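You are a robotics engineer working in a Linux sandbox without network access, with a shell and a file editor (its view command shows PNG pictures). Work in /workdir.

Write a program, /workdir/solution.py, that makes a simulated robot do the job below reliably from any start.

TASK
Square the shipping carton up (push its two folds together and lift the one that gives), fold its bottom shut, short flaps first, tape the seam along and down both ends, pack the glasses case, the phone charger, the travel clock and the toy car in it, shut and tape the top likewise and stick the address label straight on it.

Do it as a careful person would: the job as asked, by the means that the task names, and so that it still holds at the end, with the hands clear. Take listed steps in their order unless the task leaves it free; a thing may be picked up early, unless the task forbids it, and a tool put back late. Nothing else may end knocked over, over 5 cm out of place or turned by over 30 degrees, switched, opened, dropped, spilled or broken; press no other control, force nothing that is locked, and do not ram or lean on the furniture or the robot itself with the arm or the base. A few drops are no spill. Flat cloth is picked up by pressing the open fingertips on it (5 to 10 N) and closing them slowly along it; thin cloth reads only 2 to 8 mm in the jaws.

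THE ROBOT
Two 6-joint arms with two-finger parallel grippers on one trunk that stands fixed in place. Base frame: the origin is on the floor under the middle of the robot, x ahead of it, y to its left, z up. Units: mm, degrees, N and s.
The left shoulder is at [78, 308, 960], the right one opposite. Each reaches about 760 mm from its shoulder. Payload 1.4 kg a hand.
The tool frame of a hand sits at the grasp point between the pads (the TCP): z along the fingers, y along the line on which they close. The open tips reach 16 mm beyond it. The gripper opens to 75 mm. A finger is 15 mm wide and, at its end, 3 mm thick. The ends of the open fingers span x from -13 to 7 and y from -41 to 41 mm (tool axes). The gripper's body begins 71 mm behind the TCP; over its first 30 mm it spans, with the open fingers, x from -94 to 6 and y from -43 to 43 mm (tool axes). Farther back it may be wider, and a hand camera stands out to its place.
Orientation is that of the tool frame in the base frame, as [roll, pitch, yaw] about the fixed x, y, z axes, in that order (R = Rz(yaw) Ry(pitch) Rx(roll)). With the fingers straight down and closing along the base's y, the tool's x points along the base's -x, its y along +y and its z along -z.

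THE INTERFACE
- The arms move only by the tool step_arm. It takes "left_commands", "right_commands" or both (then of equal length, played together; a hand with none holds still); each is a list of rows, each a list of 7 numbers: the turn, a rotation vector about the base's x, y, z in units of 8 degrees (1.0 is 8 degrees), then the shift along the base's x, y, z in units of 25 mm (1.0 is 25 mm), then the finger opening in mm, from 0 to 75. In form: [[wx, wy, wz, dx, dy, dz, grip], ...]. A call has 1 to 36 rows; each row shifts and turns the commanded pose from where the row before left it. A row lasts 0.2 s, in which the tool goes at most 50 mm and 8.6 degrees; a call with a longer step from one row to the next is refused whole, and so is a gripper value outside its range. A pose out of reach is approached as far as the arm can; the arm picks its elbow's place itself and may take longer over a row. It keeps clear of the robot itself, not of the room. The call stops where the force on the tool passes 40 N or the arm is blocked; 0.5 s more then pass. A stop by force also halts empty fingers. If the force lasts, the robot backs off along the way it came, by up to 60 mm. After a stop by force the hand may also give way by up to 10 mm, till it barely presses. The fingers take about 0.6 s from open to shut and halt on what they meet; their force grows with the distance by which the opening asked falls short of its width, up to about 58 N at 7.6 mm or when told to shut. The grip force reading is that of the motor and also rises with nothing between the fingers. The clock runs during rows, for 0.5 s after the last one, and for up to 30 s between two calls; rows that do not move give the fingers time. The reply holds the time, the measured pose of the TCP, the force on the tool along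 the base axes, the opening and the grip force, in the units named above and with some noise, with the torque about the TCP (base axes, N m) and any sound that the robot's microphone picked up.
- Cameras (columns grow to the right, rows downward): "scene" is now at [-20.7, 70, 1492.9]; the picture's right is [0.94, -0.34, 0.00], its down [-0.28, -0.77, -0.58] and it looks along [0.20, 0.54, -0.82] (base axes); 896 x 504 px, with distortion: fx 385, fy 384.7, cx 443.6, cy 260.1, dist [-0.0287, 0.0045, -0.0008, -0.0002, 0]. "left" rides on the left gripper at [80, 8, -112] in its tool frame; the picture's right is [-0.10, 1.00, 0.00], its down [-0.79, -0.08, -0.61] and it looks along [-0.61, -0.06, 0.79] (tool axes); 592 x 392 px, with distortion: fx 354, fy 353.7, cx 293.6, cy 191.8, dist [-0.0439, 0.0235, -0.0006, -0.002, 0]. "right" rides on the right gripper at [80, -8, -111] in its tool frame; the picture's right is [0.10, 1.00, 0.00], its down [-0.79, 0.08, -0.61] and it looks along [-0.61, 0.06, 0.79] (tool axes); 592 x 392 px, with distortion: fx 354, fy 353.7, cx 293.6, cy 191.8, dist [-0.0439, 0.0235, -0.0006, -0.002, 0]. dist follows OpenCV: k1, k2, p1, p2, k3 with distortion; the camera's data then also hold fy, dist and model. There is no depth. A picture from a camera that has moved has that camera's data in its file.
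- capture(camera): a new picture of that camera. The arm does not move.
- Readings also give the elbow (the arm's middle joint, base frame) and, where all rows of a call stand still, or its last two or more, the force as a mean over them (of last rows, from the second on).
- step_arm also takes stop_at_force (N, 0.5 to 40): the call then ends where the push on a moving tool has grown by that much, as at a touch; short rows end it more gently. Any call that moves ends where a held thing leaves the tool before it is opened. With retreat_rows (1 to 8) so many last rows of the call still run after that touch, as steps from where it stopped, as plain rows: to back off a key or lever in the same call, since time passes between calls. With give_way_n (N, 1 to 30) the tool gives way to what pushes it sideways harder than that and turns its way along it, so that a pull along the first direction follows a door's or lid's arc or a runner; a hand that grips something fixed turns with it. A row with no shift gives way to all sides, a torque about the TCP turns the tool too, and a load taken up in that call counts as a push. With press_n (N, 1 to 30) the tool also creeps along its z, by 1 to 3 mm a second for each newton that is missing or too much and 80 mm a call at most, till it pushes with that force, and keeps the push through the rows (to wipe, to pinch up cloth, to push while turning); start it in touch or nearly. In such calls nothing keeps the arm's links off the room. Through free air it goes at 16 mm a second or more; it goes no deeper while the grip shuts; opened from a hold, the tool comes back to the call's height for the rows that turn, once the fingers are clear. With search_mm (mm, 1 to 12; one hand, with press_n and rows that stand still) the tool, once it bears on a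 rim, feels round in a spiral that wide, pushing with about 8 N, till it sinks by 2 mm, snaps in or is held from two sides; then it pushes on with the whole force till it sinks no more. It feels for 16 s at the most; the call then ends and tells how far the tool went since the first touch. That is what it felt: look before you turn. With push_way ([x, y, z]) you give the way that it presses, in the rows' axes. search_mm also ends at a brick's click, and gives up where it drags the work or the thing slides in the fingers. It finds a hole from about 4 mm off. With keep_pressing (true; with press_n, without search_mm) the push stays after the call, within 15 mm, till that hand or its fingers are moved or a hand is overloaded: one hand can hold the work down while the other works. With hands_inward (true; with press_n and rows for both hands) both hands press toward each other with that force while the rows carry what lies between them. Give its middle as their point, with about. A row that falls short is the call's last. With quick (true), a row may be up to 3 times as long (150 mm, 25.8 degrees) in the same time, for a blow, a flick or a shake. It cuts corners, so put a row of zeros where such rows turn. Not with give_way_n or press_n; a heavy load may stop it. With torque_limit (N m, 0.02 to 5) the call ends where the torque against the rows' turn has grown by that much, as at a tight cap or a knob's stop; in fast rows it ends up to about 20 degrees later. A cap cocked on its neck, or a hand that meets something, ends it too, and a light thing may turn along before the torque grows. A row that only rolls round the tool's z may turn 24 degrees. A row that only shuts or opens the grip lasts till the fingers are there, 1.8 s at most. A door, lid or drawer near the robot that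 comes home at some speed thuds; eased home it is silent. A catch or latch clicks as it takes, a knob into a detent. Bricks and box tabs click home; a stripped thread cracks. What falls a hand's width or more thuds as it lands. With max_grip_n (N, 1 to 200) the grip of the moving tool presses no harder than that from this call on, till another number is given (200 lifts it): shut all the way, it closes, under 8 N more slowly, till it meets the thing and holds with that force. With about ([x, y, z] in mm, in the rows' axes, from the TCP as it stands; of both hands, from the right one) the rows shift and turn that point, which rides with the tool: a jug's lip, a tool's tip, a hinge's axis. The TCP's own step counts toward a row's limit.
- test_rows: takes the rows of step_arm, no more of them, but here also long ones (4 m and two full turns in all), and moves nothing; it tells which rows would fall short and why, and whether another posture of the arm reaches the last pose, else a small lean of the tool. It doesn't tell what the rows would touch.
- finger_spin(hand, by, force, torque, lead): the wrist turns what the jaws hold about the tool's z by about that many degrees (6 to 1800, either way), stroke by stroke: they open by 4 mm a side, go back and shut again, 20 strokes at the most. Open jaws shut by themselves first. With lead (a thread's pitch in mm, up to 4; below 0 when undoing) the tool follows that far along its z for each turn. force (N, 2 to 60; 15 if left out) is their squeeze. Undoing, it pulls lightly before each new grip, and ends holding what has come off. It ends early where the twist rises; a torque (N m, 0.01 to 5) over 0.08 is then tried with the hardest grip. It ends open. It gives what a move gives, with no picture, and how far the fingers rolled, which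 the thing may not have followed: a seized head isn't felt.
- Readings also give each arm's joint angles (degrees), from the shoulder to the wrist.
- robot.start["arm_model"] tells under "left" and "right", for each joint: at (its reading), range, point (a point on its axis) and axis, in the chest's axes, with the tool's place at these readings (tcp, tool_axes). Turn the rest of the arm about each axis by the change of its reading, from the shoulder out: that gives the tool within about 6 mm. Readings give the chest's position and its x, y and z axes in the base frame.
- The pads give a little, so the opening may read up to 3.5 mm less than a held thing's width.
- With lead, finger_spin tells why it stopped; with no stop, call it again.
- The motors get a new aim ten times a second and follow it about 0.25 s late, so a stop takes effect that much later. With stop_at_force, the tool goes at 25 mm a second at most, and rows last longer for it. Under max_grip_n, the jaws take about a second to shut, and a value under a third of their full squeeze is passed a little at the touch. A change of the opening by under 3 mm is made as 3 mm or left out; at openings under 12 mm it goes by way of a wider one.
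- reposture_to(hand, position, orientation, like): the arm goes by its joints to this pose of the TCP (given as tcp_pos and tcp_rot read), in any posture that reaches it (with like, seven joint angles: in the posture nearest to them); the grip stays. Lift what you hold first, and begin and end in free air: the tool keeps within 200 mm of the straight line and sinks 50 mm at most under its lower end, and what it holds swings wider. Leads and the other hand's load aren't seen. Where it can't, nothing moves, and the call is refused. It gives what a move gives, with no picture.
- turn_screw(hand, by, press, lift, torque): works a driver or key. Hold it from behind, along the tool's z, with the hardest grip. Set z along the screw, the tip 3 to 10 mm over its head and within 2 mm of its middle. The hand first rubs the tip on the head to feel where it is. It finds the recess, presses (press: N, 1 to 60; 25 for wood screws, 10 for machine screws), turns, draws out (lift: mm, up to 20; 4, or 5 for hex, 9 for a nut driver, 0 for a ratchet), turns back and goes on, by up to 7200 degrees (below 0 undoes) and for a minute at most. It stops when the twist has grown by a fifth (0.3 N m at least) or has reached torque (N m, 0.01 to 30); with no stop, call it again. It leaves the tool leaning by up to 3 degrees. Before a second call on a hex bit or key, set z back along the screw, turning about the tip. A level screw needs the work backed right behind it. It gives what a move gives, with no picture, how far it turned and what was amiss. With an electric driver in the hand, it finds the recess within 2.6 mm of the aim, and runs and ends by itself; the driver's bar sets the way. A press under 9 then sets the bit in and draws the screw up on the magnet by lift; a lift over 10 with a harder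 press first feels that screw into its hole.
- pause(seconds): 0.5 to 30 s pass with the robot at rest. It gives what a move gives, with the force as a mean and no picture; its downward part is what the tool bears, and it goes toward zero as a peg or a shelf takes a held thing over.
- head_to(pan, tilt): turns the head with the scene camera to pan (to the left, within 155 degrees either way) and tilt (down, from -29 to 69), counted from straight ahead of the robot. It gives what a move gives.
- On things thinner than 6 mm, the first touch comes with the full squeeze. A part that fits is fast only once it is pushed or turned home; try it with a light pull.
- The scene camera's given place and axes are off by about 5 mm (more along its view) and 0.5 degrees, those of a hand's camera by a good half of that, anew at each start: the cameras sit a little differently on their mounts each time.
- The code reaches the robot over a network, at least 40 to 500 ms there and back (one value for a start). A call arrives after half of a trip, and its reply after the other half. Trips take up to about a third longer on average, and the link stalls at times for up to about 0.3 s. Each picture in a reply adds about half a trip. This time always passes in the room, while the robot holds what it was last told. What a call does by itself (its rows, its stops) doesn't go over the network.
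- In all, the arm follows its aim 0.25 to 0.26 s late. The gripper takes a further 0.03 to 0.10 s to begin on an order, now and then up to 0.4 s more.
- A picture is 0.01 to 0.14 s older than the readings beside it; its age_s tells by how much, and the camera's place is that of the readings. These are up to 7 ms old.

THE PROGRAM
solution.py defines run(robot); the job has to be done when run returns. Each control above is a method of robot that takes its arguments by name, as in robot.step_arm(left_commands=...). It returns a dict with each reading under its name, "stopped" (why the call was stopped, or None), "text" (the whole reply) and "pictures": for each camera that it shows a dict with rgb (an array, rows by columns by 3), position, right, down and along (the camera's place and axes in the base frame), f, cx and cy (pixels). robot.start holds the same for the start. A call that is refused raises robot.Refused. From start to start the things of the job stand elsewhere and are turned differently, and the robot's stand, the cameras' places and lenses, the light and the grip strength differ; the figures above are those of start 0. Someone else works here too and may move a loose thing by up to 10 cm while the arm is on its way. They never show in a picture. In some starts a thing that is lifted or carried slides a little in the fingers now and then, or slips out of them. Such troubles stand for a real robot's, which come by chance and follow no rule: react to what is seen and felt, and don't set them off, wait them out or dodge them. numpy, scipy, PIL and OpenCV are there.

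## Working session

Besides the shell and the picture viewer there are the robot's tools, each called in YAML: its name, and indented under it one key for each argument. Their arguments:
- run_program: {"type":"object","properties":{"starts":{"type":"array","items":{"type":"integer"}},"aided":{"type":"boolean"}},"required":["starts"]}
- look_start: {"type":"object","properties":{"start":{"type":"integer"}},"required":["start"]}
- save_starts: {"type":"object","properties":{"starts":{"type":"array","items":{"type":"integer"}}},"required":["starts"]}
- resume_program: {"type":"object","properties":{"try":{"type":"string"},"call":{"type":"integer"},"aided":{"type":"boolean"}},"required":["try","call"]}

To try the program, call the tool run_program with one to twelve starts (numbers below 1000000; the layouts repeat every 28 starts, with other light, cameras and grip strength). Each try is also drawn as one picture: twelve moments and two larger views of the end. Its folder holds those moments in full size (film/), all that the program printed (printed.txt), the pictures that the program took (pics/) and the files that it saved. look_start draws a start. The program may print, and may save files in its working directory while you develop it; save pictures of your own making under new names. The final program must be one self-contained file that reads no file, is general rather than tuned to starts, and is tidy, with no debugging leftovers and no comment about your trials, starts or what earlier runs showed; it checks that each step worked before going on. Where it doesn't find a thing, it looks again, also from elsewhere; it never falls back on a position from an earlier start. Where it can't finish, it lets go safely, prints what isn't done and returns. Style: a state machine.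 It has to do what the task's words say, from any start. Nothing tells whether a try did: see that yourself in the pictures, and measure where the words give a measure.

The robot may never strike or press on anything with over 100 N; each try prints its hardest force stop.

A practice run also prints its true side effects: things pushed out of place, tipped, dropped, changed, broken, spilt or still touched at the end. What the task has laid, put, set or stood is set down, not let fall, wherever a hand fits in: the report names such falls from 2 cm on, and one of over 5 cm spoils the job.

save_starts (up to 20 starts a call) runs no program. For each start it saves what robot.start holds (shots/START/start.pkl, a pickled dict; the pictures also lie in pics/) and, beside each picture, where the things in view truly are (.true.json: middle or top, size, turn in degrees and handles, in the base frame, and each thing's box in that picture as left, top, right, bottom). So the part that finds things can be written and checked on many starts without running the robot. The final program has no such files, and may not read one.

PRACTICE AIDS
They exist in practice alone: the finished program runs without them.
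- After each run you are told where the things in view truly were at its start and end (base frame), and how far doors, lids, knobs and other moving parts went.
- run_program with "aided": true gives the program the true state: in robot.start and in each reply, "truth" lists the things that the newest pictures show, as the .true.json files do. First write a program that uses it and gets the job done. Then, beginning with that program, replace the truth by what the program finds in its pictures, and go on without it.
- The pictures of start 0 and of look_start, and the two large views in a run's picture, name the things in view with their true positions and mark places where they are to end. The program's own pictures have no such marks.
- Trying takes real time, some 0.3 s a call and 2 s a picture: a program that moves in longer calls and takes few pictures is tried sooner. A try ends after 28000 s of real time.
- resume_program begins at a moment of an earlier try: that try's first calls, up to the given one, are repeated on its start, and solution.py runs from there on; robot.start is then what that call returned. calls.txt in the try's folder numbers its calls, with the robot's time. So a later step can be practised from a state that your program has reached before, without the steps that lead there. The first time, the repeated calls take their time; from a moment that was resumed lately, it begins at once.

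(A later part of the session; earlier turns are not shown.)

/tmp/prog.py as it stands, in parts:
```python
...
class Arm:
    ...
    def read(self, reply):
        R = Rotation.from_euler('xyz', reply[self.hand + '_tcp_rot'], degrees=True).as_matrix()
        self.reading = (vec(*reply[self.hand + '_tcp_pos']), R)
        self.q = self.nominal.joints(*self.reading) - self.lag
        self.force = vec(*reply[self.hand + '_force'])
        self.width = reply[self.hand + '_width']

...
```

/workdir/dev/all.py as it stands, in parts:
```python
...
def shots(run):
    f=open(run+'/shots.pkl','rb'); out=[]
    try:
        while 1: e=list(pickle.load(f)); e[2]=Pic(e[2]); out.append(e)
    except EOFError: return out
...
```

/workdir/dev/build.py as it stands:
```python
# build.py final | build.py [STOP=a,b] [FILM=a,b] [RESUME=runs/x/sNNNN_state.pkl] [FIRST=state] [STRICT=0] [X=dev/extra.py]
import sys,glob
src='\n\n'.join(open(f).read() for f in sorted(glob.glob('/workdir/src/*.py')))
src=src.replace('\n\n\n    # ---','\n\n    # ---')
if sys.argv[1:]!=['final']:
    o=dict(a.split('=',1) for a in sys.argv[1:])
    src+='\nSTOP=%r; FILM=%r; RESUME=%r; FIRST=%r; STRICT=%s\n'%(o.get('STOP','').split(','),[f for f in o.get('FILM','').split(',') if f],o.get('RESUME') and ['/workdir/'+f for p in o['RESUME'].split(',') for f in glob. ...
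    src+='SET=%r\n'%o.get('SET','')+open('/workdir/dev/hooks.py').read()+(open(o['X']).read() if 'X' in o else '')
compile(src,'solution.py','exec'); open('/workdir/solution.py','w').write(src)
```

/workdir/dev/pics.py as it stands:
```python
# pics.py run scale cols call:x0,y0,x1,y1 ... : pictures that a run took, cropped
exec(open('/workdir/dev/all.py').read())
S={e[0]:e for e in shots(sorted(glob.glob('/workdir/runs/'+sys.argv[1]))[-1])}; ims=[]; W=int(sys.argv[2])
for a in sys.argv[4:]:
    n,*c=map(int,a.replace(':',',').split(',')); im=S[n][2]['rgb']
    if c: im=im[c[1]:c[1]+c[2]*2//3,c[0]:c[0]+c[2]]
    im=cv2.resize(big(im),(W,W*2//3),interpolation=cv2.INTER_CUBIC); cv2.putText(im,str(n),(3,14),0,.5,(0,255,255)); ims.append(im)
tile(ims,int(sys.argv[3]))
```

```bash
cd /workdir && grep -A22 "SETBACK the arm" runs/105_start94/log.txt | cut -c1-200; sed -n '/== square_up/,/SETBACK/p' runs/105_start94/log.txt | cut -c1-150 | head -30; python3 - <<'E'
exec(open('/workdir/dev/all.py').read())
for e in shots('runs/105_start94'):
    if 240<e[0]<300: print(e[0],e[1],[(t['centre'],t['yaw'],t['tilt']) for t in e[4] if t['name']=='red tape gun'])
E
```

```text
SETBACK the arm was stopped (stopped in row 19 (left hand): the held thing left the tool; the commanded pose is now the measured one) ['tape', 'put_back', 'approach', 'travel', 'follow', 'go']
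== recover 270 t 659.1 cpu 196.5
  restate l [18. -2. 18.] False
272 reco l 20,-2,20 p0 w0  C=456,-57,866/-50/90
273 reco l 1,0,1 p0 w25  C=456,-57,866/-50/90
275 reco r 0,1,0 p0 w25  C=456,-57,866/-50/90
276 back l 0,-1,0 p0 w25  C=456,-57,866/-50/90
277 back r 0,0,0 p0 w25  C=456,-57,866/-50/90
  seen 279 (505 -8 -48.5) S c90 [90 90 90 90] -> (505 -9 -49.5) S c90 [90 90 90 90] 0.94 err [-9. -2.  1.] 0.5 
  seen 279 (505 -8 -48.5) S c90 [90 52 90 46] -> (505 -9 -49.4) S c90 [90 87 90 87] 0.93 err [-9. -2.  1.] 0.6 
== tape 279 t 670.6 cpu 197.7
  plan l 25/25 [  0   0 265 280]
  found 282 gun 0.22 [-16.5 -17.4] -2
  found 282 gun 0.68 [-36.1 -17.3] -4
  plan l 25/25 [  0   0 261 280]
  found 284 gun 0.78 [0.7 0.7] 0
  plan l 25/25 [ 0 60]
  plan l 25/25 [ 0 60]
287 take l -2,1,-1 p0 w60  C=456,-57,866/-50/90
292 set_ l 0,-1,1 p0 w22  C=456,-57,866/-50/90
  handle 6.5
294 take l 4,-1,3 p0 w22  C=456,-57,866/-50/90
  plan l 25/25 [48] r 25/23 [ 79  24  95 148]
== square_up 53 t 74.9 cpu 11.6
  plan l 25/25 [120  -1   2  -3 185] r 25/25 [118   0   2   3 179]
58 perf l -1,3,-2 p0 w0 r 0,0,-2 p0 w0  C=426,92,742/-66/0
  seen 60 (439 12 -69.3) L c2 [0 0 0 0] -> (452 19 -66.4) L c2 [0 0 0 0] 0.98 err [-4. -4. -0.] -0.4 
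  seen 60 (489 -1 -96.1) L c2 [0 0 0 0] -> (452 19 -66.4) L c2 [0 0 0 0] 0.98 err [-4. -4. -0.] -0.4 
  plan l 25/23 [123 -20   3  -6 190] r 25/25 [123   2   1  -1 176]
64 perf l 1,5,-5 p0 w0 r -2,1,-2 p0 w0  C=415,84,742/-59/0
  seen 66 (460 7 -41.3) L c2 [0 0 0 0] -> (449 15 -59.1) L c2 [0 0 0 0] 0.99 err [-5. -4. -0.] -0.1 
  seen 66 (452 19 -66.4) L c2 [0 0 0 0] -> (449 15 -59.1) L c2 [0 0 0 0] 0.99 err [-5. -4. -0.] -0.1 
  plan l 25/24 [119 -14   2   3 190] r 25/25 [119   5   1   3 175]
70 perf l 2,3,-4 p0 w0 r -3,3,-3 p0 w0  C=415,82,742/-57/0
  seen 72 (470 7 -37.3) L c2 [0 0 0 0] -> (451 15 -57.2) L c2 [0 0 0 0] 1.00 err [-4. -4. -0.] -0.2 
  seen 72 (449 15 -59.1) L c2 [0 0 0 0] -> (451 15 -57.2) L c2 [0 0 0 0] 1.00 err [-4. -4. -0.] -0.2 
  plan l 25/24 [119 -14   2   3 190] r 25/25 [119   3   1  -1 180]
75 perf l 2,3,-4 p0 w0 r -4,4,-4 p0 w0  C=416,80,742/-56/0
  seen 77 (470 7 -37.3) L c2 [0 0 0 0] -> (453 14 -55.9) L c2 [0 0 0 0] 1.00 err [-5. -4. -0.] 0.1 
  seen 77 (451 15 -57.2) L c2 [0 0 0 0] -> (453 14 -55.9) L c2 [0 0 0 0] 1.00 err [-5. -4. -0.] 0.1 
  plan l 25/24 [119 -14   2   3 190] r 25/25 [121   3   1   0 179]
81 perf l -2,2,-7 p0 w0 r -3,3,-3 p0 w0  C=415,77,742/-53/0
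  seen 83 (470 7 -37.3) L c2 [0 0 0 0] -> (455 13 -53.5) L c2 [0 0 0 0] 0.98 err [-4. -4. -0.] -0.5 
  seen 83 (453 14 -55.9) L c2 [0 0 0 0] -> (455 13 -53.5) L c2 [0 0 0 0] 0.98 err [-4. -4. -0.] -0.5 
SETBACK the hands have no room ['square_up', 'g', 'plan']
== square_up 91 t 185.8 cpu 44.9
  plan l 25/24 [123 -11   3   4 194] r 25/25 [118   2   1   4 173]
97 perf l 0,1,-5 p0 w0 r -4,2,-3 p0 w0  C=415,77,742/-53/0
  seen 99 (462 8 -47.7) L c2 [0 0 0 0] -> (455 13 -53.5) L c2 [0 0 0 0] 0.99 err [-4. -4. -0.] -0.5 
  seen 99 (455 13 -53.5) L c2 [0 0 0 0] -> (455 13 -53.5) L c2 [0 0 0 0] 0.98 err [-4. -4. -0.] -0.5 
  plan l 25/24 [125 -11   3   5 198] r 25/25 [121   2   1   4 173]
106 perf l 2,1,3 p0 w0 r 0,3,-1 p0 w0  C=416,76,742/-53/0
  seen 108 (467 4 -46.0) L c2 [0 0 0 0] -> (456 12 -53.1) L c2 [0 0 0 0] 0.98 err [-5. -4. -0.] -0.1 
244 scene [([484.0, 291.0, 769.0], -11.0, 0)]
248 left [([484.0, 291.0, 769.0], -11.0, 0)]
250 scene [([485.0, 289.0, 830.0], -11.0, 0)]
257 left [([484.0, 40.0, 1133.0], -50.0, 89)]
279 scene []
282 left [([486.0, 259.0, 769.0], -10.0, 0)]
284 left [([486.0, 259.0, 769.0], -10.0, 0)]
286 scene [([486.0, 259.0, 769.0], -10.0, 0)]
293 left [([486.0, 259.0, 769.0], -9.0, 0)]
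295 scene [([489.0, 258.0, 831.0], -9.0, 0)]
```

```bash
cd /workdir && python3 dev/pics.py 105_start94 600 2 60:230,120,420 66:230,120,420 83:230,120,420 108:230,120,420; sed -n '/== square_up 91/,/== tip/p' runs/105_start94/log.txt | grep -v "plan l 25" | cut -c1-150 | sed -n '8,30p'
```

```text
114 perf l 2,-1,1 p0 w0 r 0,1,-3 p0 w0  C=416,76,742/-53/0
  seen 116 (467 10 -46.8) L c2 [0 0 0 0] -> (457 12 -53.0) L c2 [0 0 0 0] 0.99 err [-4. -4. -0.] -0.0 
  seen 116 (456 12 -53.1) L c2 [0 0 0 0] -> (457 12 -53.0) L c2 [0 0 0 0] 0.99 err [-4. -4. -0.] -0.0 
121 perf l -1,0,-3 p0 w0 r -2,1,-3 p0 w0  C=420,76,742/-51/0
  seen 123 (468 13 -44.1) L c2 [0 0 0 0] -> (463 14 -50.9) L c2 [0 0 0 0] 0.98 err [-4. -4. -0.] 0.1 
  seen 123 (457 12 -53.0) L c2 [0 0 0 0] -> (463 14 -50.9) L c2 [0 0 0 0] 0.98 err [-4. -4. -0.] 0.1 
126 perf l 1,3,-3 p0 w0 r -2,1,-4 p0 w0  C=421,75,742/-51/0
  seen 128 (474 2 -45.3) L c2 [0 0 0 0] -> (464 12 -50.6) L c2 [0 0 0 0] 0.99 err [-5. -5. -0.] 0.4 
  seen 128 (463 14 -50.9) L c2 [0 0 0 0] -> (464 12 -50.6) L c2 [0 0 0 0] 0.98 err [-5. -5. -0.] 0.4 
  plan l 4/4 [ 0 46  0] r 25/24 [24 17 37  6  1]
132 feel l 0,-1,0 p4 w0  C=421,75,742/-51/0
  feel [-0.  -0.  -1.3]
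133 squa l 1,1,-5 p0 w0 r 1,0,-1 p0 w75  C=421,75,742/-51/0
134 hold l 2,-3,1 p0 w0  C=421,75,742/-51/0
139 hold l -3,-1,-2 p13 w0  C=424,77,742/-51/0
140 swin r 2,2,-2 p4 w75  C=423,80,742/-51/0
141 swin r 1,2,2 p1 w75  C=423,80,742/-51/0
142 squa r -6,10,2 p0 w75  C=423,80,742/-51/0
143 squa l 1,0,1 p0 w0  C=423,80,742/-51/0
144 hold l 0,0,2 p0 w0  C=423,80,742/-51/0
147 hold l -1,-1,-2 p13 w0  C=427,82,742/-51/0
148 swin r -1,4,-1 p4 w75  C=426,83,742/-51/0
150 swin r 3,-8,31 p3 w75 ltf=3 C=426,84,743/-51/2
```

View /tmp/m.png

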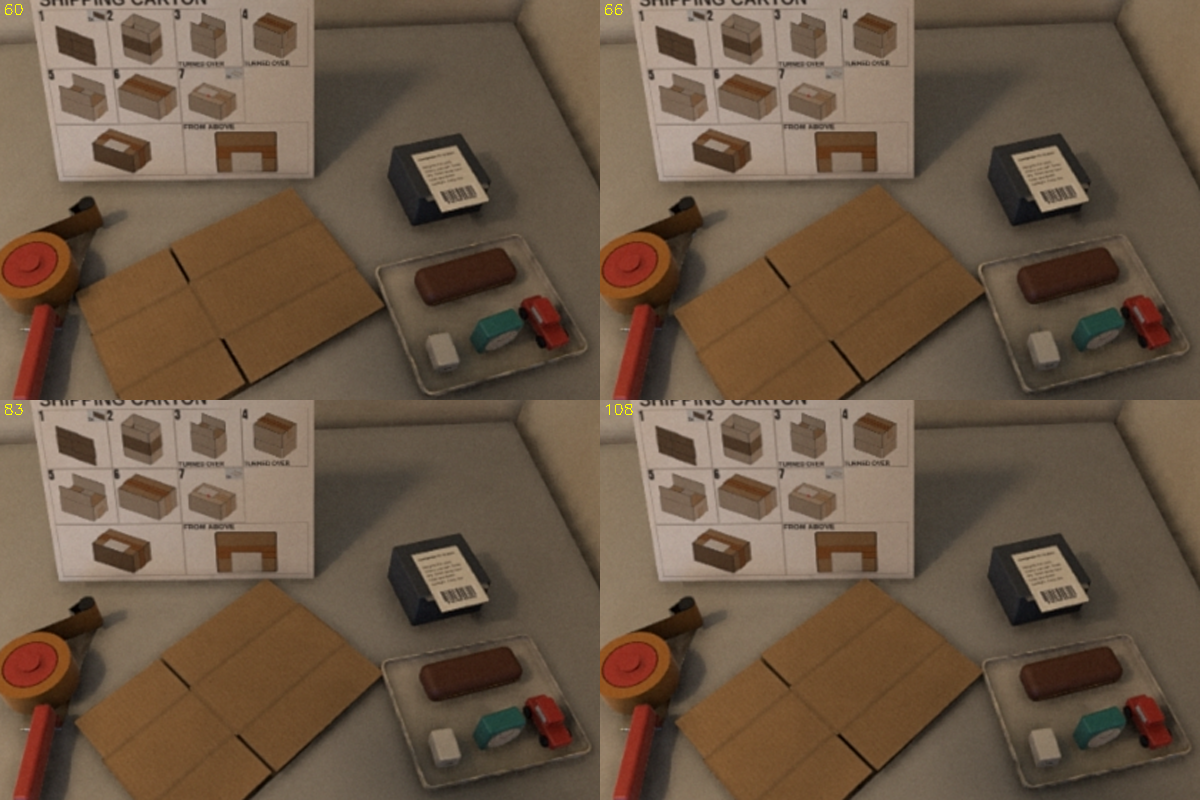

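```bash
cd /workdir && grep -n "GUN_SWAY" dev/*.py src/*.py | head; python3 dev/build.py STRICT=6 && python3 -c "import ast;ast.parse(open('solution.py').read())" && python3 -m pyflakes solution.py 2>/dev/null | head; rm -rf src_108; cp -r src src_108; df -h /workdir | tail -1
```

```text
/dev/vda        252G   13G   69G  16% /
```

run_program:
  starts: [102,103,104,105,106,107,108,109,110,111,112,113]
  aided: true

```text
start 102: the program ran to its end; ended at 1641 s after 634 calls; force stops 0; side effects: none; picture: runs/109_start102/film.png
truly, at the start (base frame, mm): shipping carton middle [489.0, 203.0, 742.0], turned -94.0 degrees; glasses case middle [569.0, -283.0, 762.0], turned -95.0 degrees; phone charger middle [488.0, -195.0, 758.0], turned -101.0 degrees; travel clock middle [476.0, -270.0, 772.0], turned -92.0 degrees; toy car middle [467.0, -347.0, 763.0], turned -94.0 degrees; address label middle [725.0, -244.0, 815.0], turned -56.0 degrees; shipping carton back bottom flap middle [391.0, 59.0, 751.0], turned to 0.0 degrees (shut 90.0, open 0.0); shipping carton front bottom flap middle [401.0, 209.0, 742.0], turned to 0.0 degrees (shut 90.0, open 0.0); shipping carton left bottom flap middle [407.0, 244.0, 748.0], turned to 0.0 degrees (shut 90.0, open 0.0); shipping carton back wall middle [480.0, 54.0, 751.0], turned to 178.0 degrees (shut 90.0, open 0.0); shipping carton right wall middle [477.0, 19.0, 744.0], turned to 2.0 degrees (shut 90.0, open 0.0); shipping carton left wall middle [492.0, 238.0, 748.0], turned to 2.0 degrees (shut 90.0, open 0.0); shipping carton back top flap middle [568.0, 48.0, 751.0], turned to 0.0 degrees (shut 90.0, open 0.0); shipping carton right top flap middle [562.0, 13.0, 744.0],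 turned to -0.0 degrees (shut 90.0, open 0.0); shipping carton front top flap middle [578.0, 198.0, 742.0], turned to 0.0 degrees (shut 90.0, open 0.0); shipping carton left top flap middle [576.0, 233.0, 748.0], turned to 0.0 degrees (shut 90.0, open 0.0)
truly, at the end (base frame, mm): address label middle [552.0, -34.0, 845.0], turned 38.0 degrees
truly, parts that move: shipping carton back bottom flap turns from 90 (shut) to 0 (open) degrees: 0 at the start, -3.3 to 90.3 on the way, 90 at the end; shipping carton front bottom flap turns from 90 (shut) to 0 (open) degrees: 0 at the start, 0 to 90.4 on the way, 90 at the end; shipping carton left bottom flap turns from 90 (shut) to 0 (open) degrees: 0 at the start, 0 to 162.7 on the way, 89.7 at the end; shipping carton back wall turns from 90 (shut) to 0 (open) degrees: 178 at the start, 45 to 178 on the way, 89.2 at the end; shipping carton right wall turns from 90 (shut) to 0 (open) degrees: 2 at the start, 2 to 91.9 on the way, 90.8 at the end; shipping carton left wall turns from 90 (shut) to 0 (open) degrees: 2 at the start, 2 to 135 on the way, 90.8 at the end; shipping carton back top flap turns from 90 (shut) to 0 (open) degrees: 0 at the start, -1 to 90.3 on the way, 90.3 at the end; shipping carton right top flap turns from 90 (shut) to 0 (open) degrees: -0 at the start, -0.6 to 146.6 on the way, 90 at the end

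start 103: the program ran to its end; ended at 2012 s after 661 calls; force stops 0; side effects: none; picture: runs/109_start103/film.png
truly, at the start (base frame, mm): glasses case middle [472.0, -229.0, 762.0], turned 90.0 degrees; shipping carton inside top [492.0, 222.0, 818.0], turned -94.0 degrees; phone charger middle [559.0, -309.0, 758.0], turned 84.0 degrees; travel clock middle [565.0, -234.0, 772.0], turned 93.0 degrees; toy car middle [568.0, -156.0, 763.0], turned 91.0 degrees; address label middle [748.0, -208.0, 815.0], turned -81.0 degrees; shipping carton back bottom flap middle [438.0, 75.0, 751.0], turned to 0.0 degrees (shut 90.0, open 0.0); shipping carton right bottom flap middle [439.0, 40.0, 744.0], turned to -0.0 degrees (shut 90.0, open 0.0); shipping carton front bottom flap middle [448.0, 225.0, 742.0], turned to 0.0 degrees (shut 90.0, open 0.0); shipping carton left bottom flap middle [455.0, 260.0, 748.0], turned to 0.0 degrees (shut 90.0, open 0.0); shipping carton back wall middle [526.0, 69.0, 751.0], turned to 178.0 degrees (shut 90.0, open 0.0); lost property tray middle [517.0, -230.0, 747.0], turned 88.0 degrees; shipping carton right wall middle [524.0, 34.0, 744.0], turned to 2.0 degrees (shut 90.0, open 0.0); shipping carton left wall middle [539.0, 254.0, 748.0], turned to 2.0 degrees (shut 90.0, open 0.0); shipping carton back top flap middle [615.0, 63.0, 751.0], turned to 0.0 degrees (shut 90.0, open 0.0); shipping carton right top flap middle [609.0, 28.0, 744.0], turned to -0.0 degrees (shut 90.0, open 0.0)
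truly, at the end (base frame, mm): shipping carton middle [436.0, 14.0, 792.0], turned 141.0 degrees; glasses case middle [475.0, 38.0, 765.0], turned -37.0 degrees; travel clock middle [507.0, 108.0, 772.0], turned 56.0 degrees; toy car middle [549.0, 62.0, 766.0], turned 38.0 degrees; address label middle [748.0, -208.0, 815.0], turned -81.0 degrees
truly, parts that move: shipping carton back bottom flap turns from 90 (shut) to 0 (open) degrees: 0 at the start, -3.6 to 90.5 on the way, 90 at the end; shipping carton right bottom flap turns from 90 (shut) to 0 (open) degrees: -0 at the start, -0 to 165.1 on the way, 89.7 at the end; shipping carton front bottom flap turns from 90 (shut) to 0 (open) degrees: 0 at the start, -1.5 to 90.4 on the way, 90 at the end; shipping carton left bottom flap turns from 90 (shut) to 0 (open) degrees: 0 at the start, 0 to 164.4 on the way, 89.7 at the end; shipping carton back wall turns from 90 (shut) to 0 (open) degrees: 178 at the start, 45 to 178 on the way, 92.5 at the end; shipping carton right wall turns from 90 (shut) to 0 (open) degrees: 2 at the start, 2 to 89 on the way, 87.5 at the end; shipping carton left wall turns from 90 (shut) to 0 (open) degrees: 2 at the start, 2 to 135 on the way, 87.5 at the end; shipping carton back top flap turns from 90 (shut) to 0 (open) degrees: 0 at the start, -2.3 to 5 on the way, -1.2 at the end
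136 fold_short_flaps a short flap still stands up
155 fold_short_flaps the carton is out of square
572 fold_long_flaps the hands have no room
591 fold_long_flaps the arm was stopped (out of reach)
617 fold_long_flaps the arm was stopped (out of reach)
632 fold_long_flaps the arm was stopped (stopped in row 2 (left hand):
653 fold_long_flaps the hands have no room
661 fold_long_flaps the hands have no room

start 104: the program ran to its end; ended at 1549 s after 625 calls; force stops 0; side effects: none; picture: runs/109_start104/film.png
truly, at the start (base frame, mm): glasses case middle [382.0, -348.0, 762.0], turned 86.0 degrees; shipping carton inside top [502.0, 72.0, 818.0], turned -103.0 degrees; phone charger middle [464.0, -435.0, 758.0], turned 80.0 degrees; travel clock middle [475.0, -360.0, 772.0], turned 89.0 degrees; toy car middle [483.0, -282.0, 763.0], turned 87.0 degrees; address label middle [596.0, -297.0, 815.0], turned -96.0 degrees; shipping carton back bottom flap middle [425.0, -64.0, 751.0], turned to 0.0 degrees (shut 90.0, open 0.0); shipping carton right bottom flap middle [421.0, -99.0, 744.0], turned to -0.0 degrees (shut 90.0, open 0.0); shipping carton front bottom flap middle [459.0, 82.0, 742.0], turned to 0.0 degrees (shut 90.0, open 0.0); shipping carton left bottom flap middle [471.0, 116.0, 748.0], turned to 0.0 degrees (shut 90.0, open 0.0); lost property tray middle [428.0, -353.0, 747.0], turned 84.0 degrees; shipping carton back wall middle [512.0, -84.0, 751.0], turned to 178.0 degrees (shut 90.0, open 0.0); shipping carton right wall middle [504.0, -118.0, 744.0], turned to 2.0 degrees (shut 90.0, open 0.0); shipping carton left wall middle [553.0, 97.0, 748.0], turned to 2.0 degrees (shut 90.0, open 0.0); shipping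 carton right top flap middle [587.0, -137.0, 744.0], turned to -0.0 degrees (shut 90.0, open 0.0); label feeder middle [621.0, -300.0, 777.0], turned -96.0 degrees
truly, at the end (base frame, mm): shipping carton middle [546.0, -23.0, 792.0], turned -59.0 degrees; address label middle [436.0, -45.0, 845.0], turned -147.0 degrees
truly, parts that move: shipping carton back bottom flap turns from 90 (shut) to 0 (open) degrees: 0 at the start, -1.7 to 90.3 on the way, 90 at the end; shipping carton right bottom flap turns from 90 (shut) to 0 (open) degrees: -0 at the start, -0.4 to 164.4 on the way, 89.8 at the end; shipping carton front bottom flap turns from 90 (shut) to 0 (open) degrees: 0 at the start, -1.1 to 90.3 on the way, 90.1 at the end; shipping carton left bottom flap turns from 90 (shut) to 0 (open) degrees: 0 at the start, -0.8 to 165.3 on the way, 89.8 at the end; shipping carton back wall turns from 90 (shut) to 0 (open) degrees: 178 at the start, 45 to 178 on the way, 92.5 at the end; shipping carton right wall turns from 90 (shut) to 0 (open) degrees: 2 at the start, 2 to 88.3 on the way, 87.5 at the end; shipping carton left wall turns from 90 (shut) to 0 (open) degrees: 2 at the start, 2 to 135 on the way, 87.5 at the end; shipping carton right top flap turns from 90 (shut) to 0 (open) degrees: -0 at the start, -0 to 164.2 on the way, 90 at the end
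76 square_up the finger has slipped off the fold

start 105: the program ran to its end; ended at 2244 s after 767 calls; force stops 0; side effects: none; picture: runs/109_start105/film.png
truly, at the start (base frame, mm): shipping carton middle [459.0, 247.0, 742.0], turned -89.0 degrees; glasses case middle [469.0, -221.0, 762.0], turned 93.0 degrees; phone charger middle [561.0, -297.0, 758.0], turned 87.0 degrees; travel clock middle [563.0, -221.0, 772.0], turned 96.0 degrees; toy car middle [561.0, -143.0, 763.0], turned 94.0 degrees; address label middle [703.0, -145.0, 815.0], turned -53.0 degrees; shipping carton back bottom flap middle [374.0, 95.0, 751.0], turned to 0.0 degrees (shut 90.0, open 0.0); shipping carton right bottom flap middle [379.0, 60.0, 744.0], turned to -0.0 degrees (shut 90.0, open 0.0); shipping carton front bottom flap middle [370.0, 245.0, 742.0], turned to 0.0 degrees (shut 90.0, open 0.0); shipping carton left bottom flap middle [373.0, 280.0, 748.0], turned to 0.0 degrees (shut 90.0, open 0.0); shipping carton back wall middle [463.0, 97.0, 751.0], turned to 178.0 degrees (shut 90.0, open 0.0); shipping carton right wall middle [464.0, 62.0, 744.0], turned to 2.0 degrees (shut 90.0, open 0.0); shipping carton left wall middle [458.0, 282.0, 748.0], turned to 2.0 degrees (shut 90.0, open 0.0); lost property tray middle [515.0, -220.0, 747.0], turned 91.0 degrees; shipping carton back top flap middle [552.0, 100.0, 751.0], turned to 0.0 degrees (shut 90.0, open 0.0); shipping carton right top flap middle [549.0, 65.0, 744.0], turned to -0.0 degrees (shut 90.0, open 0.0)
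truly, at the end (base frame, mm): shipping carton middle [573.0, 110.0, 792.0], turned -38.0 degrees; address label middle [478.0, 55.0, 845.0], turned -127.0 degrees
truly, parts that move: shipping carton back bottom flap turns from 90 (shut) to 0 (open) degrees: 0 at the start, -1.4 to 90.5 on the way, 90 at the end; shipping carton right bottom flap turns from 90 (shut) to 0 (open) degrees: -0 at the start, -0 to 165.2 on the way, 89.7 at the end; shipping carton front bottom flap turns from 90 (shut) to 0 (open) degrees: 0 at the start, 0 to 90.5 on the way, 90.1 at the end; shipping carton left bottom flap turns from 90 (shut) to 0 (open) degrees: 0 at the start, 0 to 164.1 on the way, 89.7 at the end; shipping carton back wall turns from 90 (shut) to 0 (open) degrees: 178 at the start, 45 to 178 on the way, 92.6 at the end; shipping carton right wall turns from 90 (shut) to 0 (open) degrees: 2 at the start, 2 to 89 on the way, 87.4 at the end; shipping carton left wall turns from 90 (shut) to 0 (open) degrees: 2 at the start, 2 to 135 on the way, 87.4 at the end; shipping carton back top flap turns from 90 (shut) to 0 (open) degrees: 0 at the start, -0.9 to 90.3 on the way, 90.3 at the end
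586 tape the arm was stopped (stopped in row 20 (left hand)

start 106: the program ran to its end; ended at 938 s after 312 calls; force stops 0; side effects: none; picture: runs/109_start106/film.png
truly, at the start (base frame, mm): shipping carton middle [383.0, -57.0, 742.0], turned -102.0 degrees; glasses case middle [277.0, -572.0, 762.0], turned -120.0 degrees; shipping carton inside top [339.0, -48.0, 818.0], turned -102.0 degrees; phone charger middle [241.0, -458.0, 758.0], turned -126.0 degrees; travel clock middle [198.0, -520.0, 772.0], turned -117.0 degrees; toy car middle [157.0, -586.0, 763.0], turned -119.0 degrees; address label middle [447.0, -522.0, 815.0], turned -99.0 degrees; shipping carton left bottom flap middle [307.0, -6.0, 748.0], turned to 0.0 degrees (shut 90.0, open 0.0); shipping carton front bottom flap middle [296.0, -39.0, 742.0], turned to 0.0 degrees (shut 90.0, open 0.0); lost property tray middle [238.0, -547.0, 747.0], turned -122.0 degrees; shipping carton left wall middle [390.0, -23.0, 748.0], turned to 2.0 degrees (shut 90.0, open 0.0); shipping carton back bottom flap middle [266.0, -186.0, 751.0], turned to 0.0 degrees (shut 90.0, open 0.0); shipping carton back wall middle [353.0, -204.0, 751.0], turned to 178.0 degrees (shut 90.0, open 0.0); shipping carton left top flap middle [473.0, -40.0, 748.0], turned to 0.0 degrees (shut 90.0, open 0.0); shipping carton right bottom flap middle [262.0, -221.0, 744.0], turned to -0.0 degrees (shut 90.0, open 0.0); shipping carton front top flap middle [470.0, -75.0, 742.0], turned to 0.0 degrees (shut 90.0, open 0.0)
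truly, at the end (base frame, mm): glasses case middle [277.0, -572.0, 762.0], turned -120.0 degrees; shipping carton inside top [424.0, -25.0, 818.0], turned -90.0 degrees; phone charger middle [241.0, -458.0, 758.0], turned -126.0 degrees; travel clock middle [198.0, -520.0, 772.0], turned -117.0 degrees; toy car middle [157.0, -586.0, 763.0], turned -119.0 degrees; address label middle [447.0, -522.0, 815.0], turned -99.0 degrees; shipping carton front bottom flap middle [380.0, -24.0, 742.0], turned to 0.8 degrees (shut 90.0, open 0.0); shipping carton back bottom flap middle [379.0, -172.0, 769.0], turned to -0.3 degrees (shut 90.0, open 0.0); shipping carton right bottom flap middle [382.0, -209.0, 754.0], turned to 0.6 degrees (shut 90.0, open 0.0); shipping carton left bottom flap middle [384.0, 12.0, 758.0], turned to -0.5 degrees (shut 90.0, open 0.0); shipping carton right wall middle [467.0, -209.0, 754.0], turned to 9.0 degrees (shut 90.0, open 0.0); shipping carton back wall middle [468.0, -173.0, 769.0], turned to 171.0 degrees (shut 90.0, open 0.0); shipping carton left wall middle [469.0, 11.0, 757.0], turned to 9.0 degrees (shut 90.0, open 0.0); shipping carton back top flap middle [557.0, -174.0, 770.0], turned to -0.8 degrees (shut 90.0, open 0.0); shipping carton front top flap middle [558.0, -26.0, 742.0], turned to 1.0 degrees (shut 90.0, open 0.0); shipping carton left top flap middle [554.0, 11.0, 758.0], turned to -1.0 degrees (shut 90.0, open 0.0)
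truly, parts that move: shipping carton left bottom flap turns from 90 (shut) to 0 (open) degrees: 0 at the start, -0.8 to 0.6 on the way, -0.5 at the end; shipping carton front bottom flap turns from 90 (shut) to 0 (open) degrees: 0 at the start, -0.5 to 1.2 on the way, 0.8 at the end; shipping carton left wall turns from 90 (shut) to 0 (open) degrees: 2 at the start, 2 to 36.7 on the way, 9 at the end; shipping carton back bottom flap turns from 90 (shut) to 0 (open) degrees: 0 at the start, -0.9 to 5.2 on the way, -0.3 at the end; shipping carton back wall turns from 90 (shut) to 0 (open) degrees: 178 at the start, 143.3 to 178 on the way, 171 at the end; shipping carton left top flap turns from 90 (shut) to 0 (open) degrees: 0 at the start, -1 to 0 on the way, -1 at the end; shipping carton right bottom flap turns from 90 (shut) to 0 (open) degrees: -0 at the start, -0.4 to 0.6 on the way, 0.6 at the end; shipping carton front top flap turns from 90 (shut) to 0 (open) degrees: 0 at the start, 0 to 1.6 on the way, 1 at the end
96 square_up the carton has fallen flat again
146 square_up the carton has fallen flat again
196 square_up the carton has fallen flat again
234 square_up the finger has slipped off the fold
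281 square_up the carton has fallen flat again
312 square_up the finger has slipped off the fold

start 107: the program ran to its end; ended at 1842 s after 715 calls; force stops 0; side effects: none; picture: runs/109_start107/film.png
truly, at the start (base frame, mm): glasses case middle [278.0, -450.0, 762.0], turned -112.0 degrees; shipping carton inside top [460.0, -45.0, 818.0], turned -124.0 degrees; phone charger middle [227.0, -342.0, 758.0], turned -118.0 degrees; travel clock middle [193.0, -410.0, 772.0], turned -109.0 degrees; address label middle [401.0, -494.0, 815.0], turned -124.0 degrees; label feeder middle [423.0, -509.0, 777.0], turned -124.0 degrees; lost property tray middle [236.0, -431.0, 747.0], turned -114.0 degrees; shipping carton back bottom flap middle [339.0, -144.0, 751.0], turned to 0.0 degrees (shut 90.0, open 0.0); shipping carton front bottom flap middle [423.0, -20.0, 742.0], turned to 0.0 degrees (shut 90.0, open 0.0); shipping carton left bottom flap middle [446.0, 7.0, 748.0], turned to 0.0 degrees (shut 90.0, open 0.0); shipping carton right top flap middle [463.0, -271.0, 744.0], turned to -0.0 degrees (shut 90.0, open 0.0); shipping carton right wall middle [393.0, -223.0, 744.0], turned to 2.0 degrees (shut 90.0, open 0.0); shipping carton right bottom flap middle [323.0, -176.0, 744.0], turned to -0.0 degrees (shut 90.0, open 0.0); shipping carton back top flap middle [486.0, -244.0, 751.0], turned to 0.0 degrees (shut 90.0, open 0.0); shipping carton back wall middle [413.0, -194.0, 751.0], turned to 178.0 degrees (shut 90.0, open 0.0); shipping carton left wall middle [516.0, -41.0, 748.0], turned to 2.0 degrees (shut 90.0, open 0.0)
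truly, at the end (base frame, mm): shipping carton middle [483.0, 8.0, 792.0], turned 12.0 degrees; address label middle [454.0, -45.0, 845.0], turned -78.0 degrees
truly, parts that move: shipping carton back bottom flap turns from 90 (shut) to 0 (open) degrees: 0 at the start, -0.7 to 90.4 on the way, 90 at the end; shipping carton front bottom flap turns from 90 (shut) to 0 (open) degrees: 0 at the start, -0.6 to 90.4 on the way, 90 at the end; shipping carton left bottom flap turns from 90 (shut) to 0 (open) degrees: 0 at the start, -1.1 to 166.7 on the way, 89.7 at the end; shipping carton right top flap turns from 90 (shut) to 0 (open) degrees: -0 at the start, -0 to 164 on the way, 89.9 at the end; shipping carton right wall turns from 90 (shut) to 0 (open) degrees: 2 at the start, 2 to 89.7 on the way, 89.7 at the end; shipping carton right bottom flap turns from 90 (shut) to 0 (open) degrees: -0 at the start, -0.5 to 163.8 on the way, 89.7 at the end; shipping carton back top flap turns from 90 (shut) to 0 (open) degrees: 0 at the start, -1.3 to 90.3 on the way, 90.2 at the end; shipping carton back wall turns from 90 (shut) to 0 (open) degrees: 178 at the start, 45 to 178 on the way, 90.3 at the end

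start 108: the program ran to its end; ended at 2076 s after 788 calls; force stops 0; side effects: none; picture: runs/109_start108/film.png
truly, at the start (base frame, mm): glasses case middle [530.0, -142.0, 762.0], turned -77.0 degrees; shipping carton inside top [318.0, 207.0, 818.0], turned -71.0 degrees; phone charger middle [426.0, -82.0, 758.0], turned -83.0 degrees; travel clock middle [437.0, -157.0, 772.0], turned -74.0 degrees; toy car middle [452.0, -234.0, 763.0], turned -76.0 degrees; address label middle [679.0, -130.0, 815.0], turned -95.0 degrees; shipping carton left wall middle [349.0, 255.0, 748.0], turned to 2.0 degrees (shut 90.0, open 0.0); shipping carton left bottom flap middle [268.0, 228.0, 748.0], turned to 0.0 degrees (shut 90.0, open 0.0); shipping carton front bottom flap middle [276.0, 193.0, 742.0], turned to 0.0 degrees (shut 90.0, open 0.0); shipping carton back bottom flap middle [323.0, 51.0, 751.0], turned to 0.0 degrees (shut 90.0, open 0.0); shipping carton left top flap middle [429.0, 282.0, 748.0], turned to 0.0 degrees (shut 90.0, open 0.0); shipping carton front top flap middle [444.0, 250.0, 742.0], turned to 0.0 degrees (shut 90.0, open 0.0); shipping carton back wall middle [408.0, 80.0, 751.0], turned to 178.0 degrees (shut 90.0, open 0.0); shipping carton back top flap middle [492.0, 108.0, 751.0], turned to 0.0 degrees (shut 90.0, open 0.0); lost property tray middle [485.0, -150.0, 747.0], turned -79.0 degrees; red tape gun middle [357.0, 477.0, 769.0], turned 6.0 degrees
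truly, at the end (base frame, mm): shipping carton middle [565.0, 173.0, 792.0], turned -34.0 degrees; address label middle [478.0, 113.0, 845.0], turned -122.0 degrees
truly, parts that move: shipping carton left wall turns from 90 (shut) to 0 (open) degrees: 2 at the start, 2 to 135 on the way, 87.5 at the end; shipping carton left bottom flap turns from 90 (shut) to 0 (open) degrees: 0 at the start, 0 to 160.5 on the way, 89.7 at the end; shipping carton front bottom flap turns from 90 (shut) to 0 (open) degrees: 0 at the start, -1.7 to 90.3 on the way, 90 at the end; shipping carton back bottom flap turns from 90 (shut) to 0 (open) degrees: 0 at the start, -1.6 to 90.3 on the way, 90 at the end; shipping carton left top flap turns from 90 (shut) to 0 (open) degrees: 0 at the start, -0.7 to 128.1 on the way, 90 at the end; shipping carton front top flap turns from 90 (shut) to 0 (open) degrees: 0 at the start, -1.5 to 90.4 on the way, 90.2 at the end; shipping carton back wall turns from 90 (shut) to 0 (open) degrees: 178 at the start, 45 to 178 on the way, 92.5 at the end; shipping carton back top flap turns from 90 (shut) to 0 (open) degrees: 0 at the start, -1.3 to 90.3 on the way, 90.3 at the end
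80 square_up the finger has slipped off the fold

start 109: the program ran to its end; ended at 1468 s after 619 calls; force stops 0; side effects: none; picture: runs/109_start109/film.png
truly, at the start (base frame, mm): shipping carton middle [493.0, -20.0, 742.0], turned -96.0 degrees; glasses case middle [390.0, -398.0, 762.0], turned -99.0 degrees; shipping carton inside top [448.0, -16.0, 818.0], turned -96.0 degrees; phone charger middle [315.0, -305.0, 758.0], turned -105.0 degrees; travel clock middle [298.0, -378.0, 772.0], turned -96.0 degrees; toy car middle [283.0, -455.0, 763.0], turned -98.0 degrees; address label middle [560.0, -439.0, 815.0], turned -79.0 degrees; shipping carton left bottom flap middle [412.0, 23.0, 748.0], turned to 0.0 degrees (shut 90.0, open 0.0); shipping carton front bottom flap middle [404.0, -11.0, 742.0], turned to 0.0 degrees (shut 90.0, open 0.0); shipping carton back bottom flap middle [389.0, -160.0, 751.0], turned to 0.0 degrees (shut 90.0, open 0.0); lost property tray middle [345.0, -389.0, 747.0], turned -101.0 degrees; shipping carton left wall middle [496.0, 14.0, 748.0], turned to 2.0 degrees (shut 90.0, open 0.0); shipping carton right bottom flap middle [389.0, -195.0, 744.0], turned to -0.0 degrees (shut 90.0, open 0.0); shipping carton back wall middle [477.0, -169.0, 751.0], turned to 178.0 degrees (shut 90.0, open 0.0); shipping carton right wall middle [473.0, -205.0, 744.0], turned to 2.0 degrees (shut 90.0, open 0.0); shipping carton left top flap middle [581.0, 6.0, 748.0], turned to 0.0 degrees (shut 90.0, open 0.0)
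truly, at the end (base frame, mm): address label middle [455.0, -177.0, 845.0], turned 19.0 degrees
truly, parts that move: shipping carton left bottom flap turns from 90 (shut) to 0 (open) degrees: 0 at the start, -0.3 to 163.8 on the way, 89.7 at the end; shipping carton front bottom flap turns from 90 (shut) to 0 (open) degrees: 0 at the start, 0 to 90.4 on the way, 90.1 at the end; shipping carton back bottom flap turns from 90 (shut) to 0 (open) degrees: 0 at the start, -1.8 to 90.3 on the way, 90 at the end; shipping carton left wall turns from 90 (shut) to 0 (open) degrees: 2 at the start, 2 to 135 on the way, 88.8 at the end; shipping carton right bottom flap turns from 90 (shut) to 0 (open) degrees: -0 at the start, -0 to 164.4 on the way, 89.8 at the end; shipping carton back wall turns from 90 (shut) to 0 (open) degrees: 178 at the start, 45 to 178 on the way, 91.2 at the end; shipping carton right wall turns from 90 (shut) to 0 (open) degrees: 2 at the start, 2 to 89.2 on the way, 88.8 at the end; shipping carton left top flap turns from 90 (shut) to 0 (open) degrees: 0 at the start, 0 to 133.9 on the way, 90 at the end

start 110: the program ran to its end; ended at 1697 s after 654 calls; force stops 0; side effects: none; picture: runs/109_start110/film.png
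truly, at the start (base frame, mm): shipping carton middle [520.0, 21.0, 742.0], turned -94.0 degrees; glasses case middle [486.0, -403.0, 762.0], turned -73.0 degrees; shipping carton inside top [475.0, 25.0, 818.0], turned -94.0 degrees; phone charger middle [379.0, -351.0, 758.0], turned -79.0 degrees; travel clock middle [395.0, -425.0, 772.0], turned -70.0 degrees; toy car middle [415.0, -500.0, 763.0], turned -72.0 degrees; address label middle [665.0, -358.0, 815.0], turned -101.0 degrees; shipping carton front bottom flap middle [431.0, 28.0, 742.0], turned to 0.0 degrees (shut 90.0, open 0.0); shipping carton left bottom flap middle [438.0, 63.0, 748.0], turned to 0.0 degrees (shut 90.0, open 0.0); shipping carton back bottom flap middle [420.0, -122.0, 751.0], turned to 0.0 degrees (shut 90.0, open 0.0); shipping carton right bottom flap middle [422.0, -157.0, 744.0], turned to -0.0 degrees (shut 90.0, open 0.0); shipping carton left wall middle [523.0, 56.0, 748.0], turned to 2.0 degrees (shut 90.0, open 0.0); shipping carton back wall middle [509.0, -128.0, 751.0], turned to 178.0 degrees (shut 90.0, open 0.0); lost property tray middle [442.0, -415.0, 747.0], turned -75.0 degrees; shipping carton left top flap middle [607.0, 50.0, 748.0], turned to 0.0 degrees (shut 90.0, open 0.0); shipping carton front top flap middle [609.0, 15.0, 742.0], turned to 0.0 degrees (shut 90.0, open 0.0)
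truly, at the end (base frame, mm): shipping carton middle [553.0, -60.0, 792.0], turned -65.0 degrees; address label middle [446.0, -67.0, 845.0], turned -153.0 degrees
truly, parts that move: shipping carton front bottom flap turns from 90 (shut) to 0 (open) degrees: 0 at the start, 0 to 90.3 on the way, 90 at the end; shipping carton left bottom flap turns from 90 (shut) to 0 (open) degrees: 0 at the start, 0 to 165.4 on the way, 89.7 at the end; shipping carton back bottom flap turns from 90 (shut) to 0 (open) degrees: 0 at the start, -1.3 to 90.3 on the way, 90 at the end; shipping carton right bottom flap turns from 90 (shut) to 0 (open) degrees: -0 at the start, -0 to 165.3 on the way, 89.7 at the end; shipping carton left wall turns from 90 (shut) to 0 (open) degrees: 2 at the start, 2 to 135 on the way, 87.4 at the end; shipping carton back wall turns from 90 (shut) to 0 (open) degrees: 178 at the start, 45 to 178 on the way, 92.6 at the end; shipping carton left top flap turns from 90 (shut) to 0 (open) degrees: 0 at the start, 0 to 134 on the way, 90 at the end; shipping carton front top flap turns from 90 (shut) to 0 (open) degrees: 0 at the start, -1.5 to 90.3 on the way, 90.1 at the end

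start 111: the program ran to its end; ended at 1607 s after 670 calls; force stops 0; side effects: none; picture: runs/109_start111/film.png
truly, at the start (base frame, mm): shipping carton middle [448.0, 25.0, 742.0], turned -88.0 degrees; glasses case middle [306.0, -433.0, 762.0], turned 170.0 degrees; shipping carton inside top [404.0, 24.0, 818.0], turned -88.0 degrees; phone charger middle [401.0, -361.0, 758.0], turned 164.0 degrees; travel clock middle [328.0, -342.0, 772.0], turned 173.0 degrees; toy car middle [252.0, -325.0, 763.0], turned 171.0 degrees; address label middle [514.0, -417.0, 815.0], turned -96.0 degrees; lost property tray middle [316.0, -388.0, 747.0], turned 168.0 degrees; shipping carton front bottom flap middle [359.0, 22.0, 742.0], turned to 0.0 degrees (shut 90.0, open 0.0); shipping carton left bottom flap middle [362.0, 58.0, 748.0], turned to 0.0 degrees (shut 90.0, open 0.0); shipping carton back bottom flap middle [364.0, -127.0, 751.0], turned to 0.0 degrees (shut 90.0, open 0.0); shipping carton left wall middle [447.0, 60.0, 748.0], turned to 2.0 degrees (shut 90.0, open 0.0); label feeder middle [540.0, -420.0, 777.0], turned -96.0 degrees; shipping carton right bottom flap middle [369.0, -162.0, 744.0], turned to -0.0 degrees (shut 90.0, open 0.0); shipping carton back wall middle [452.0, -125.0, 751.0], turned to 178.0 degrees (shut 90.0, open 0.0); shipping carton right wall middle [453.0, -160.0, 744.0], turned to 2.0 degrees (shut 90.0, open 0.0)
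truly, at the end (base frame, mm): shipping carton middle [562.0, -54.0, 792.0], turned -62.0 degrees; address label middle [493.0, -148.0, 845.0], turned 28.0 degrees
truly, parts that move: shipping carton front bottom flap turns from 90 (shut) to 0 (open) degrees: 0 at the start, 0 to 90.3 on the way, 90 at the end; shipping carton left bottom flap turns from 90 (shut) to 0 (open) degrees: 0 at the start, -0.3 to 165.6 on the way, 89.7 at the end; shipping carton back bottom flap turns from 90 (shut) to 0 (open) degrees: 0 at the start, -1.3 to 90.3 on the way, 90 at the end; shipping carton left wall turns from 90 (shut) to 0 (open) degrees: 2 at the start, 2 to 135 on the way, 87.4 at the end; shipping carton right bottom flap turns from 90 (shut) to 0 (open) degrees: -0 at the start, -0.3 to 165.8 on the way, 89.7 at the end; shipping carton back wall turns from 90 (shut) to 0 (open) degrees: 178 at the start, 45 to 178 on the way, 92.6 at the end; shipping carton right wall turns from 90 (shut) to 0 (open) degrees: 2 at the start, 2 to 90 on the way, 87.4 at the end; shipping carton left top flap turns from 90 (shut) to 0 (open) degrees: 0 at the start, -0.2 to 133.3 on the way, 90 at the end

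start 112: the program ran to its end; ended at 263 s after 102 calls; force stops 0; side effects: none; picture: runs/109_start112/film.png
truly, at the start (base frame, mm): glasses case middle [431.0, 255.0, 762.0], turned -33.0 degrees; shipping carton inside top [51.0, 463.0, 818.0], turned -35.0 degrees; phone charger middle [315.0, 227.0, 758.0], turned -39.0 degrees; travel clock middle [375.0, 180.0, 772.0], turned -30.0 degrees; toy car middle [438.0, 135.0, 763.0], turned -32.0 degrees; address label middle [499.0, 394.0, 815.0], turned -35.0 degrees; shipping carton right wall middle [228.0, 392.0, 744.0], turned to 2.0 degrees (shut 90.0, open 0.0); label feeder middle [514.0, 416.0, 777.0], turned -35.0 degrees; shipping carton back wall middle [199.0, 413.0, 751.0], turned to 178.0 degrees (shut 90.0, open 0.0); shipping carton back top flap middle [251.0, 485.0, 751.0], turned to 0.0 degrees (shut 90.0, open 0.0); lost property tray middle [404.0, 218.0, 747.0], turned -35.0 degrees; shipping carton right bottom flap middle [179.0, 323.0, 744.0], turned to -0.0 degrees (shut 90.0, open 0.0); shipping carton back bottom flap middle [148.0, 341.0, 751.0], turned to 0.0 degrees (shut 90.0, open 0.0); carton leaflet middle [341.0, 723.0, 873.0], turned -35.0 degrees; shipping carton left wall middle [49.0, 520.0, 748.0], turned to 2.0 degrees (shut 90.0, open 0.0); shipping carton left top flap middle [98.0, 589.0, 748.0], turned to 0.0 degrees (shut 90.0, open 0.0)
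truly, at the end (base frame, mm): glasses case middle [431.0, 255.0, 762.0], turned -33.0 degrees; phone charger middle [315.0, 227.0, 758.0], turned -39.0 degrees; travel clock middle [375.0, 180.0, 772.0], turned -30.0 degrees; toy car middle [438.0, 135.0, 763.0], turned -32.0 degrees; address label middle [499.0, 394.0, 815.0], turned -35.0 degrees
truly, parts that move: shipping carton right wall turns from 90 (shut) to 0 (open) degrees: 2 at the start, 2 to 2 on the way, 2 at the end; shipping carton back wall turns from 90 (shut) to 0 (open) degrees: 178 at the start, 178 to 178 on the way, 178 at the end; shipping carton back top flap turns from 90 (shut) to 0 (open) degrees: 0 at the start, 0 to 0 on the way, 0 at the end; shipping carton right bottom flap turns from 90 (shut) to 0 (open) degrees: -0 at the start, -0 to -0 on the way, -0 at the end; shipping carton back bottom flap turns from 90 (shut) to 0 (open) degrees: 0 at the start, 0 to 0 on the way, 0 at the end; shipping carton left wall turns from 90 (shut) to 0 (open) degrees: 2 at the start, 2 to 2 on the way, 2 at the end; shipping carton left top flap turns from 90 (shut) to 0 (open) degrees: 0 at the start, 0 to 0 on the way, 0 at the end
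12 look_round the flat carton is not to be seen
30 look_round the flat carton is not to be seen
48 look_round the flat carton is not to be seen
66 look_round the flat carton is not to be seen
84 look_round the flat carton is not to be seen
102 look_round the flat carton is not to be seen

start 113: the program ran to its end; ended at 2092 s after 770 calls; force stops 0; side effects: none; picture: runs/109_start113/film.png
truly, at the start (base frame, mm): glasses case middle [306.0, -437.0, 762.0], turned -122.0 degrees; shipping carton inside top [504.0, -52.0, 818.0], turned -124.0 degrees; phone charger middle [274.0, -322.0, 758.0], turned -128.0 degrees; travel clock middle [229.0, -383.0, 772.0], turned -119.0 degrees; toy car middle [185.0, -448.0, 763.0], turned -121.0 degrees; address label middle [447.0, -502.0, 815.0], turned -124.0 degrees; lost property tray middle [267.0, -412.0, 747.0], turned -124.0 degrees; shipping carton back bottom flap middle [383.0, -152.0, 751.0], turned to 0.0 degrees (shut 90.0, open 0.0); shipping carton right bottom flap middle [367.0, -183.0, 744.0], turned to -0.0 degrees (shut 90.0, open 0.0); shipping carton front bottom flap middle [467.0, -27.0, 742.0], turned to 0.0 degrees (shut 90.0, open 0.0); label feeder middle [468.0, -516.0, 777.0], turned -124.0 degrees; shipping carton left bottom flap middle [490.0, 0.0, 748.0], turned to 0.0 degrees (shut 90.0, open 0.0); shipping carton right wall middle [437.0, -231.0, 744.0], turned to 2.0 degrees (shut 90.0, open 0.0); shipping carton back wall middle [457.0, -201.0, 751.0], turned to 178.0 degrees (shut 90.0, open 0.0); shipping carton right top flap middle [508.0, -278.0, 744.0], turned to -0.0 degrees (shut 90.0, open 0.0); shipping carton back top flap middle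 [531.0, -251.0, 751.0], turned to 0.0 degrees (shut 90.0, open 0.0)
truly, at the end (base frame, mm): shipping carton middle [598.0, -77.0, 792.0], turned -133.0 degrees; shipping carton inside top [542.0, -25.0, 748.0], turned -133.0 degrees; address label middle [490.0, -30.0, 845.0], turned -43.0 degrees
truly, parts that move: shipping carton back bottom flap turns from 90 (shut) to 0 (open) degrees: 0 at the start, -3.4 to 90.3 on the way, 90 at the end; shipping carton right bottom flap turns from 90 (shut) to 0 (open) degrees: -0 at the start, -0.2 to 164.7 on the way, 89.7 at the end; shipping carton front bottom flap turns from 90 (shut) to 0 (open) degrees: 0 at the start, -3.9 to 90.3 on the way, 90 at the end; shipping carton left bottom flap turns from 90 (shut) to 0 (open) degrees: 0 at the start, -1.5 to 164.2 on the way, 89.7 at the end; shipping carton right wall turns from 90 (shut) to 0 (open) degrees: 2 at the start, 2 to 89.7 on the way, 89.6 at the end; shipping carton back wall turns from 90 (shut) to 0 (open) degrees: 178 at the start, 45 to 178 on the way, 90.4 at the end; shipping carton right top flap turns from 90 (shut) to 0 (open) degrees: -0 at the start, -0 to 163.9 on the way, 89.9 at the end; shipping carton back top flap turns from 90 (shut) to 0 (open) degrees: 0 at the start, -1.4 to 90.3 on the way, 90.2 at the end
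113 fold_short_flaps the carton is out of square
190 tape something is in the hand's way
573 tape the arm was stopped (out of reach)
```

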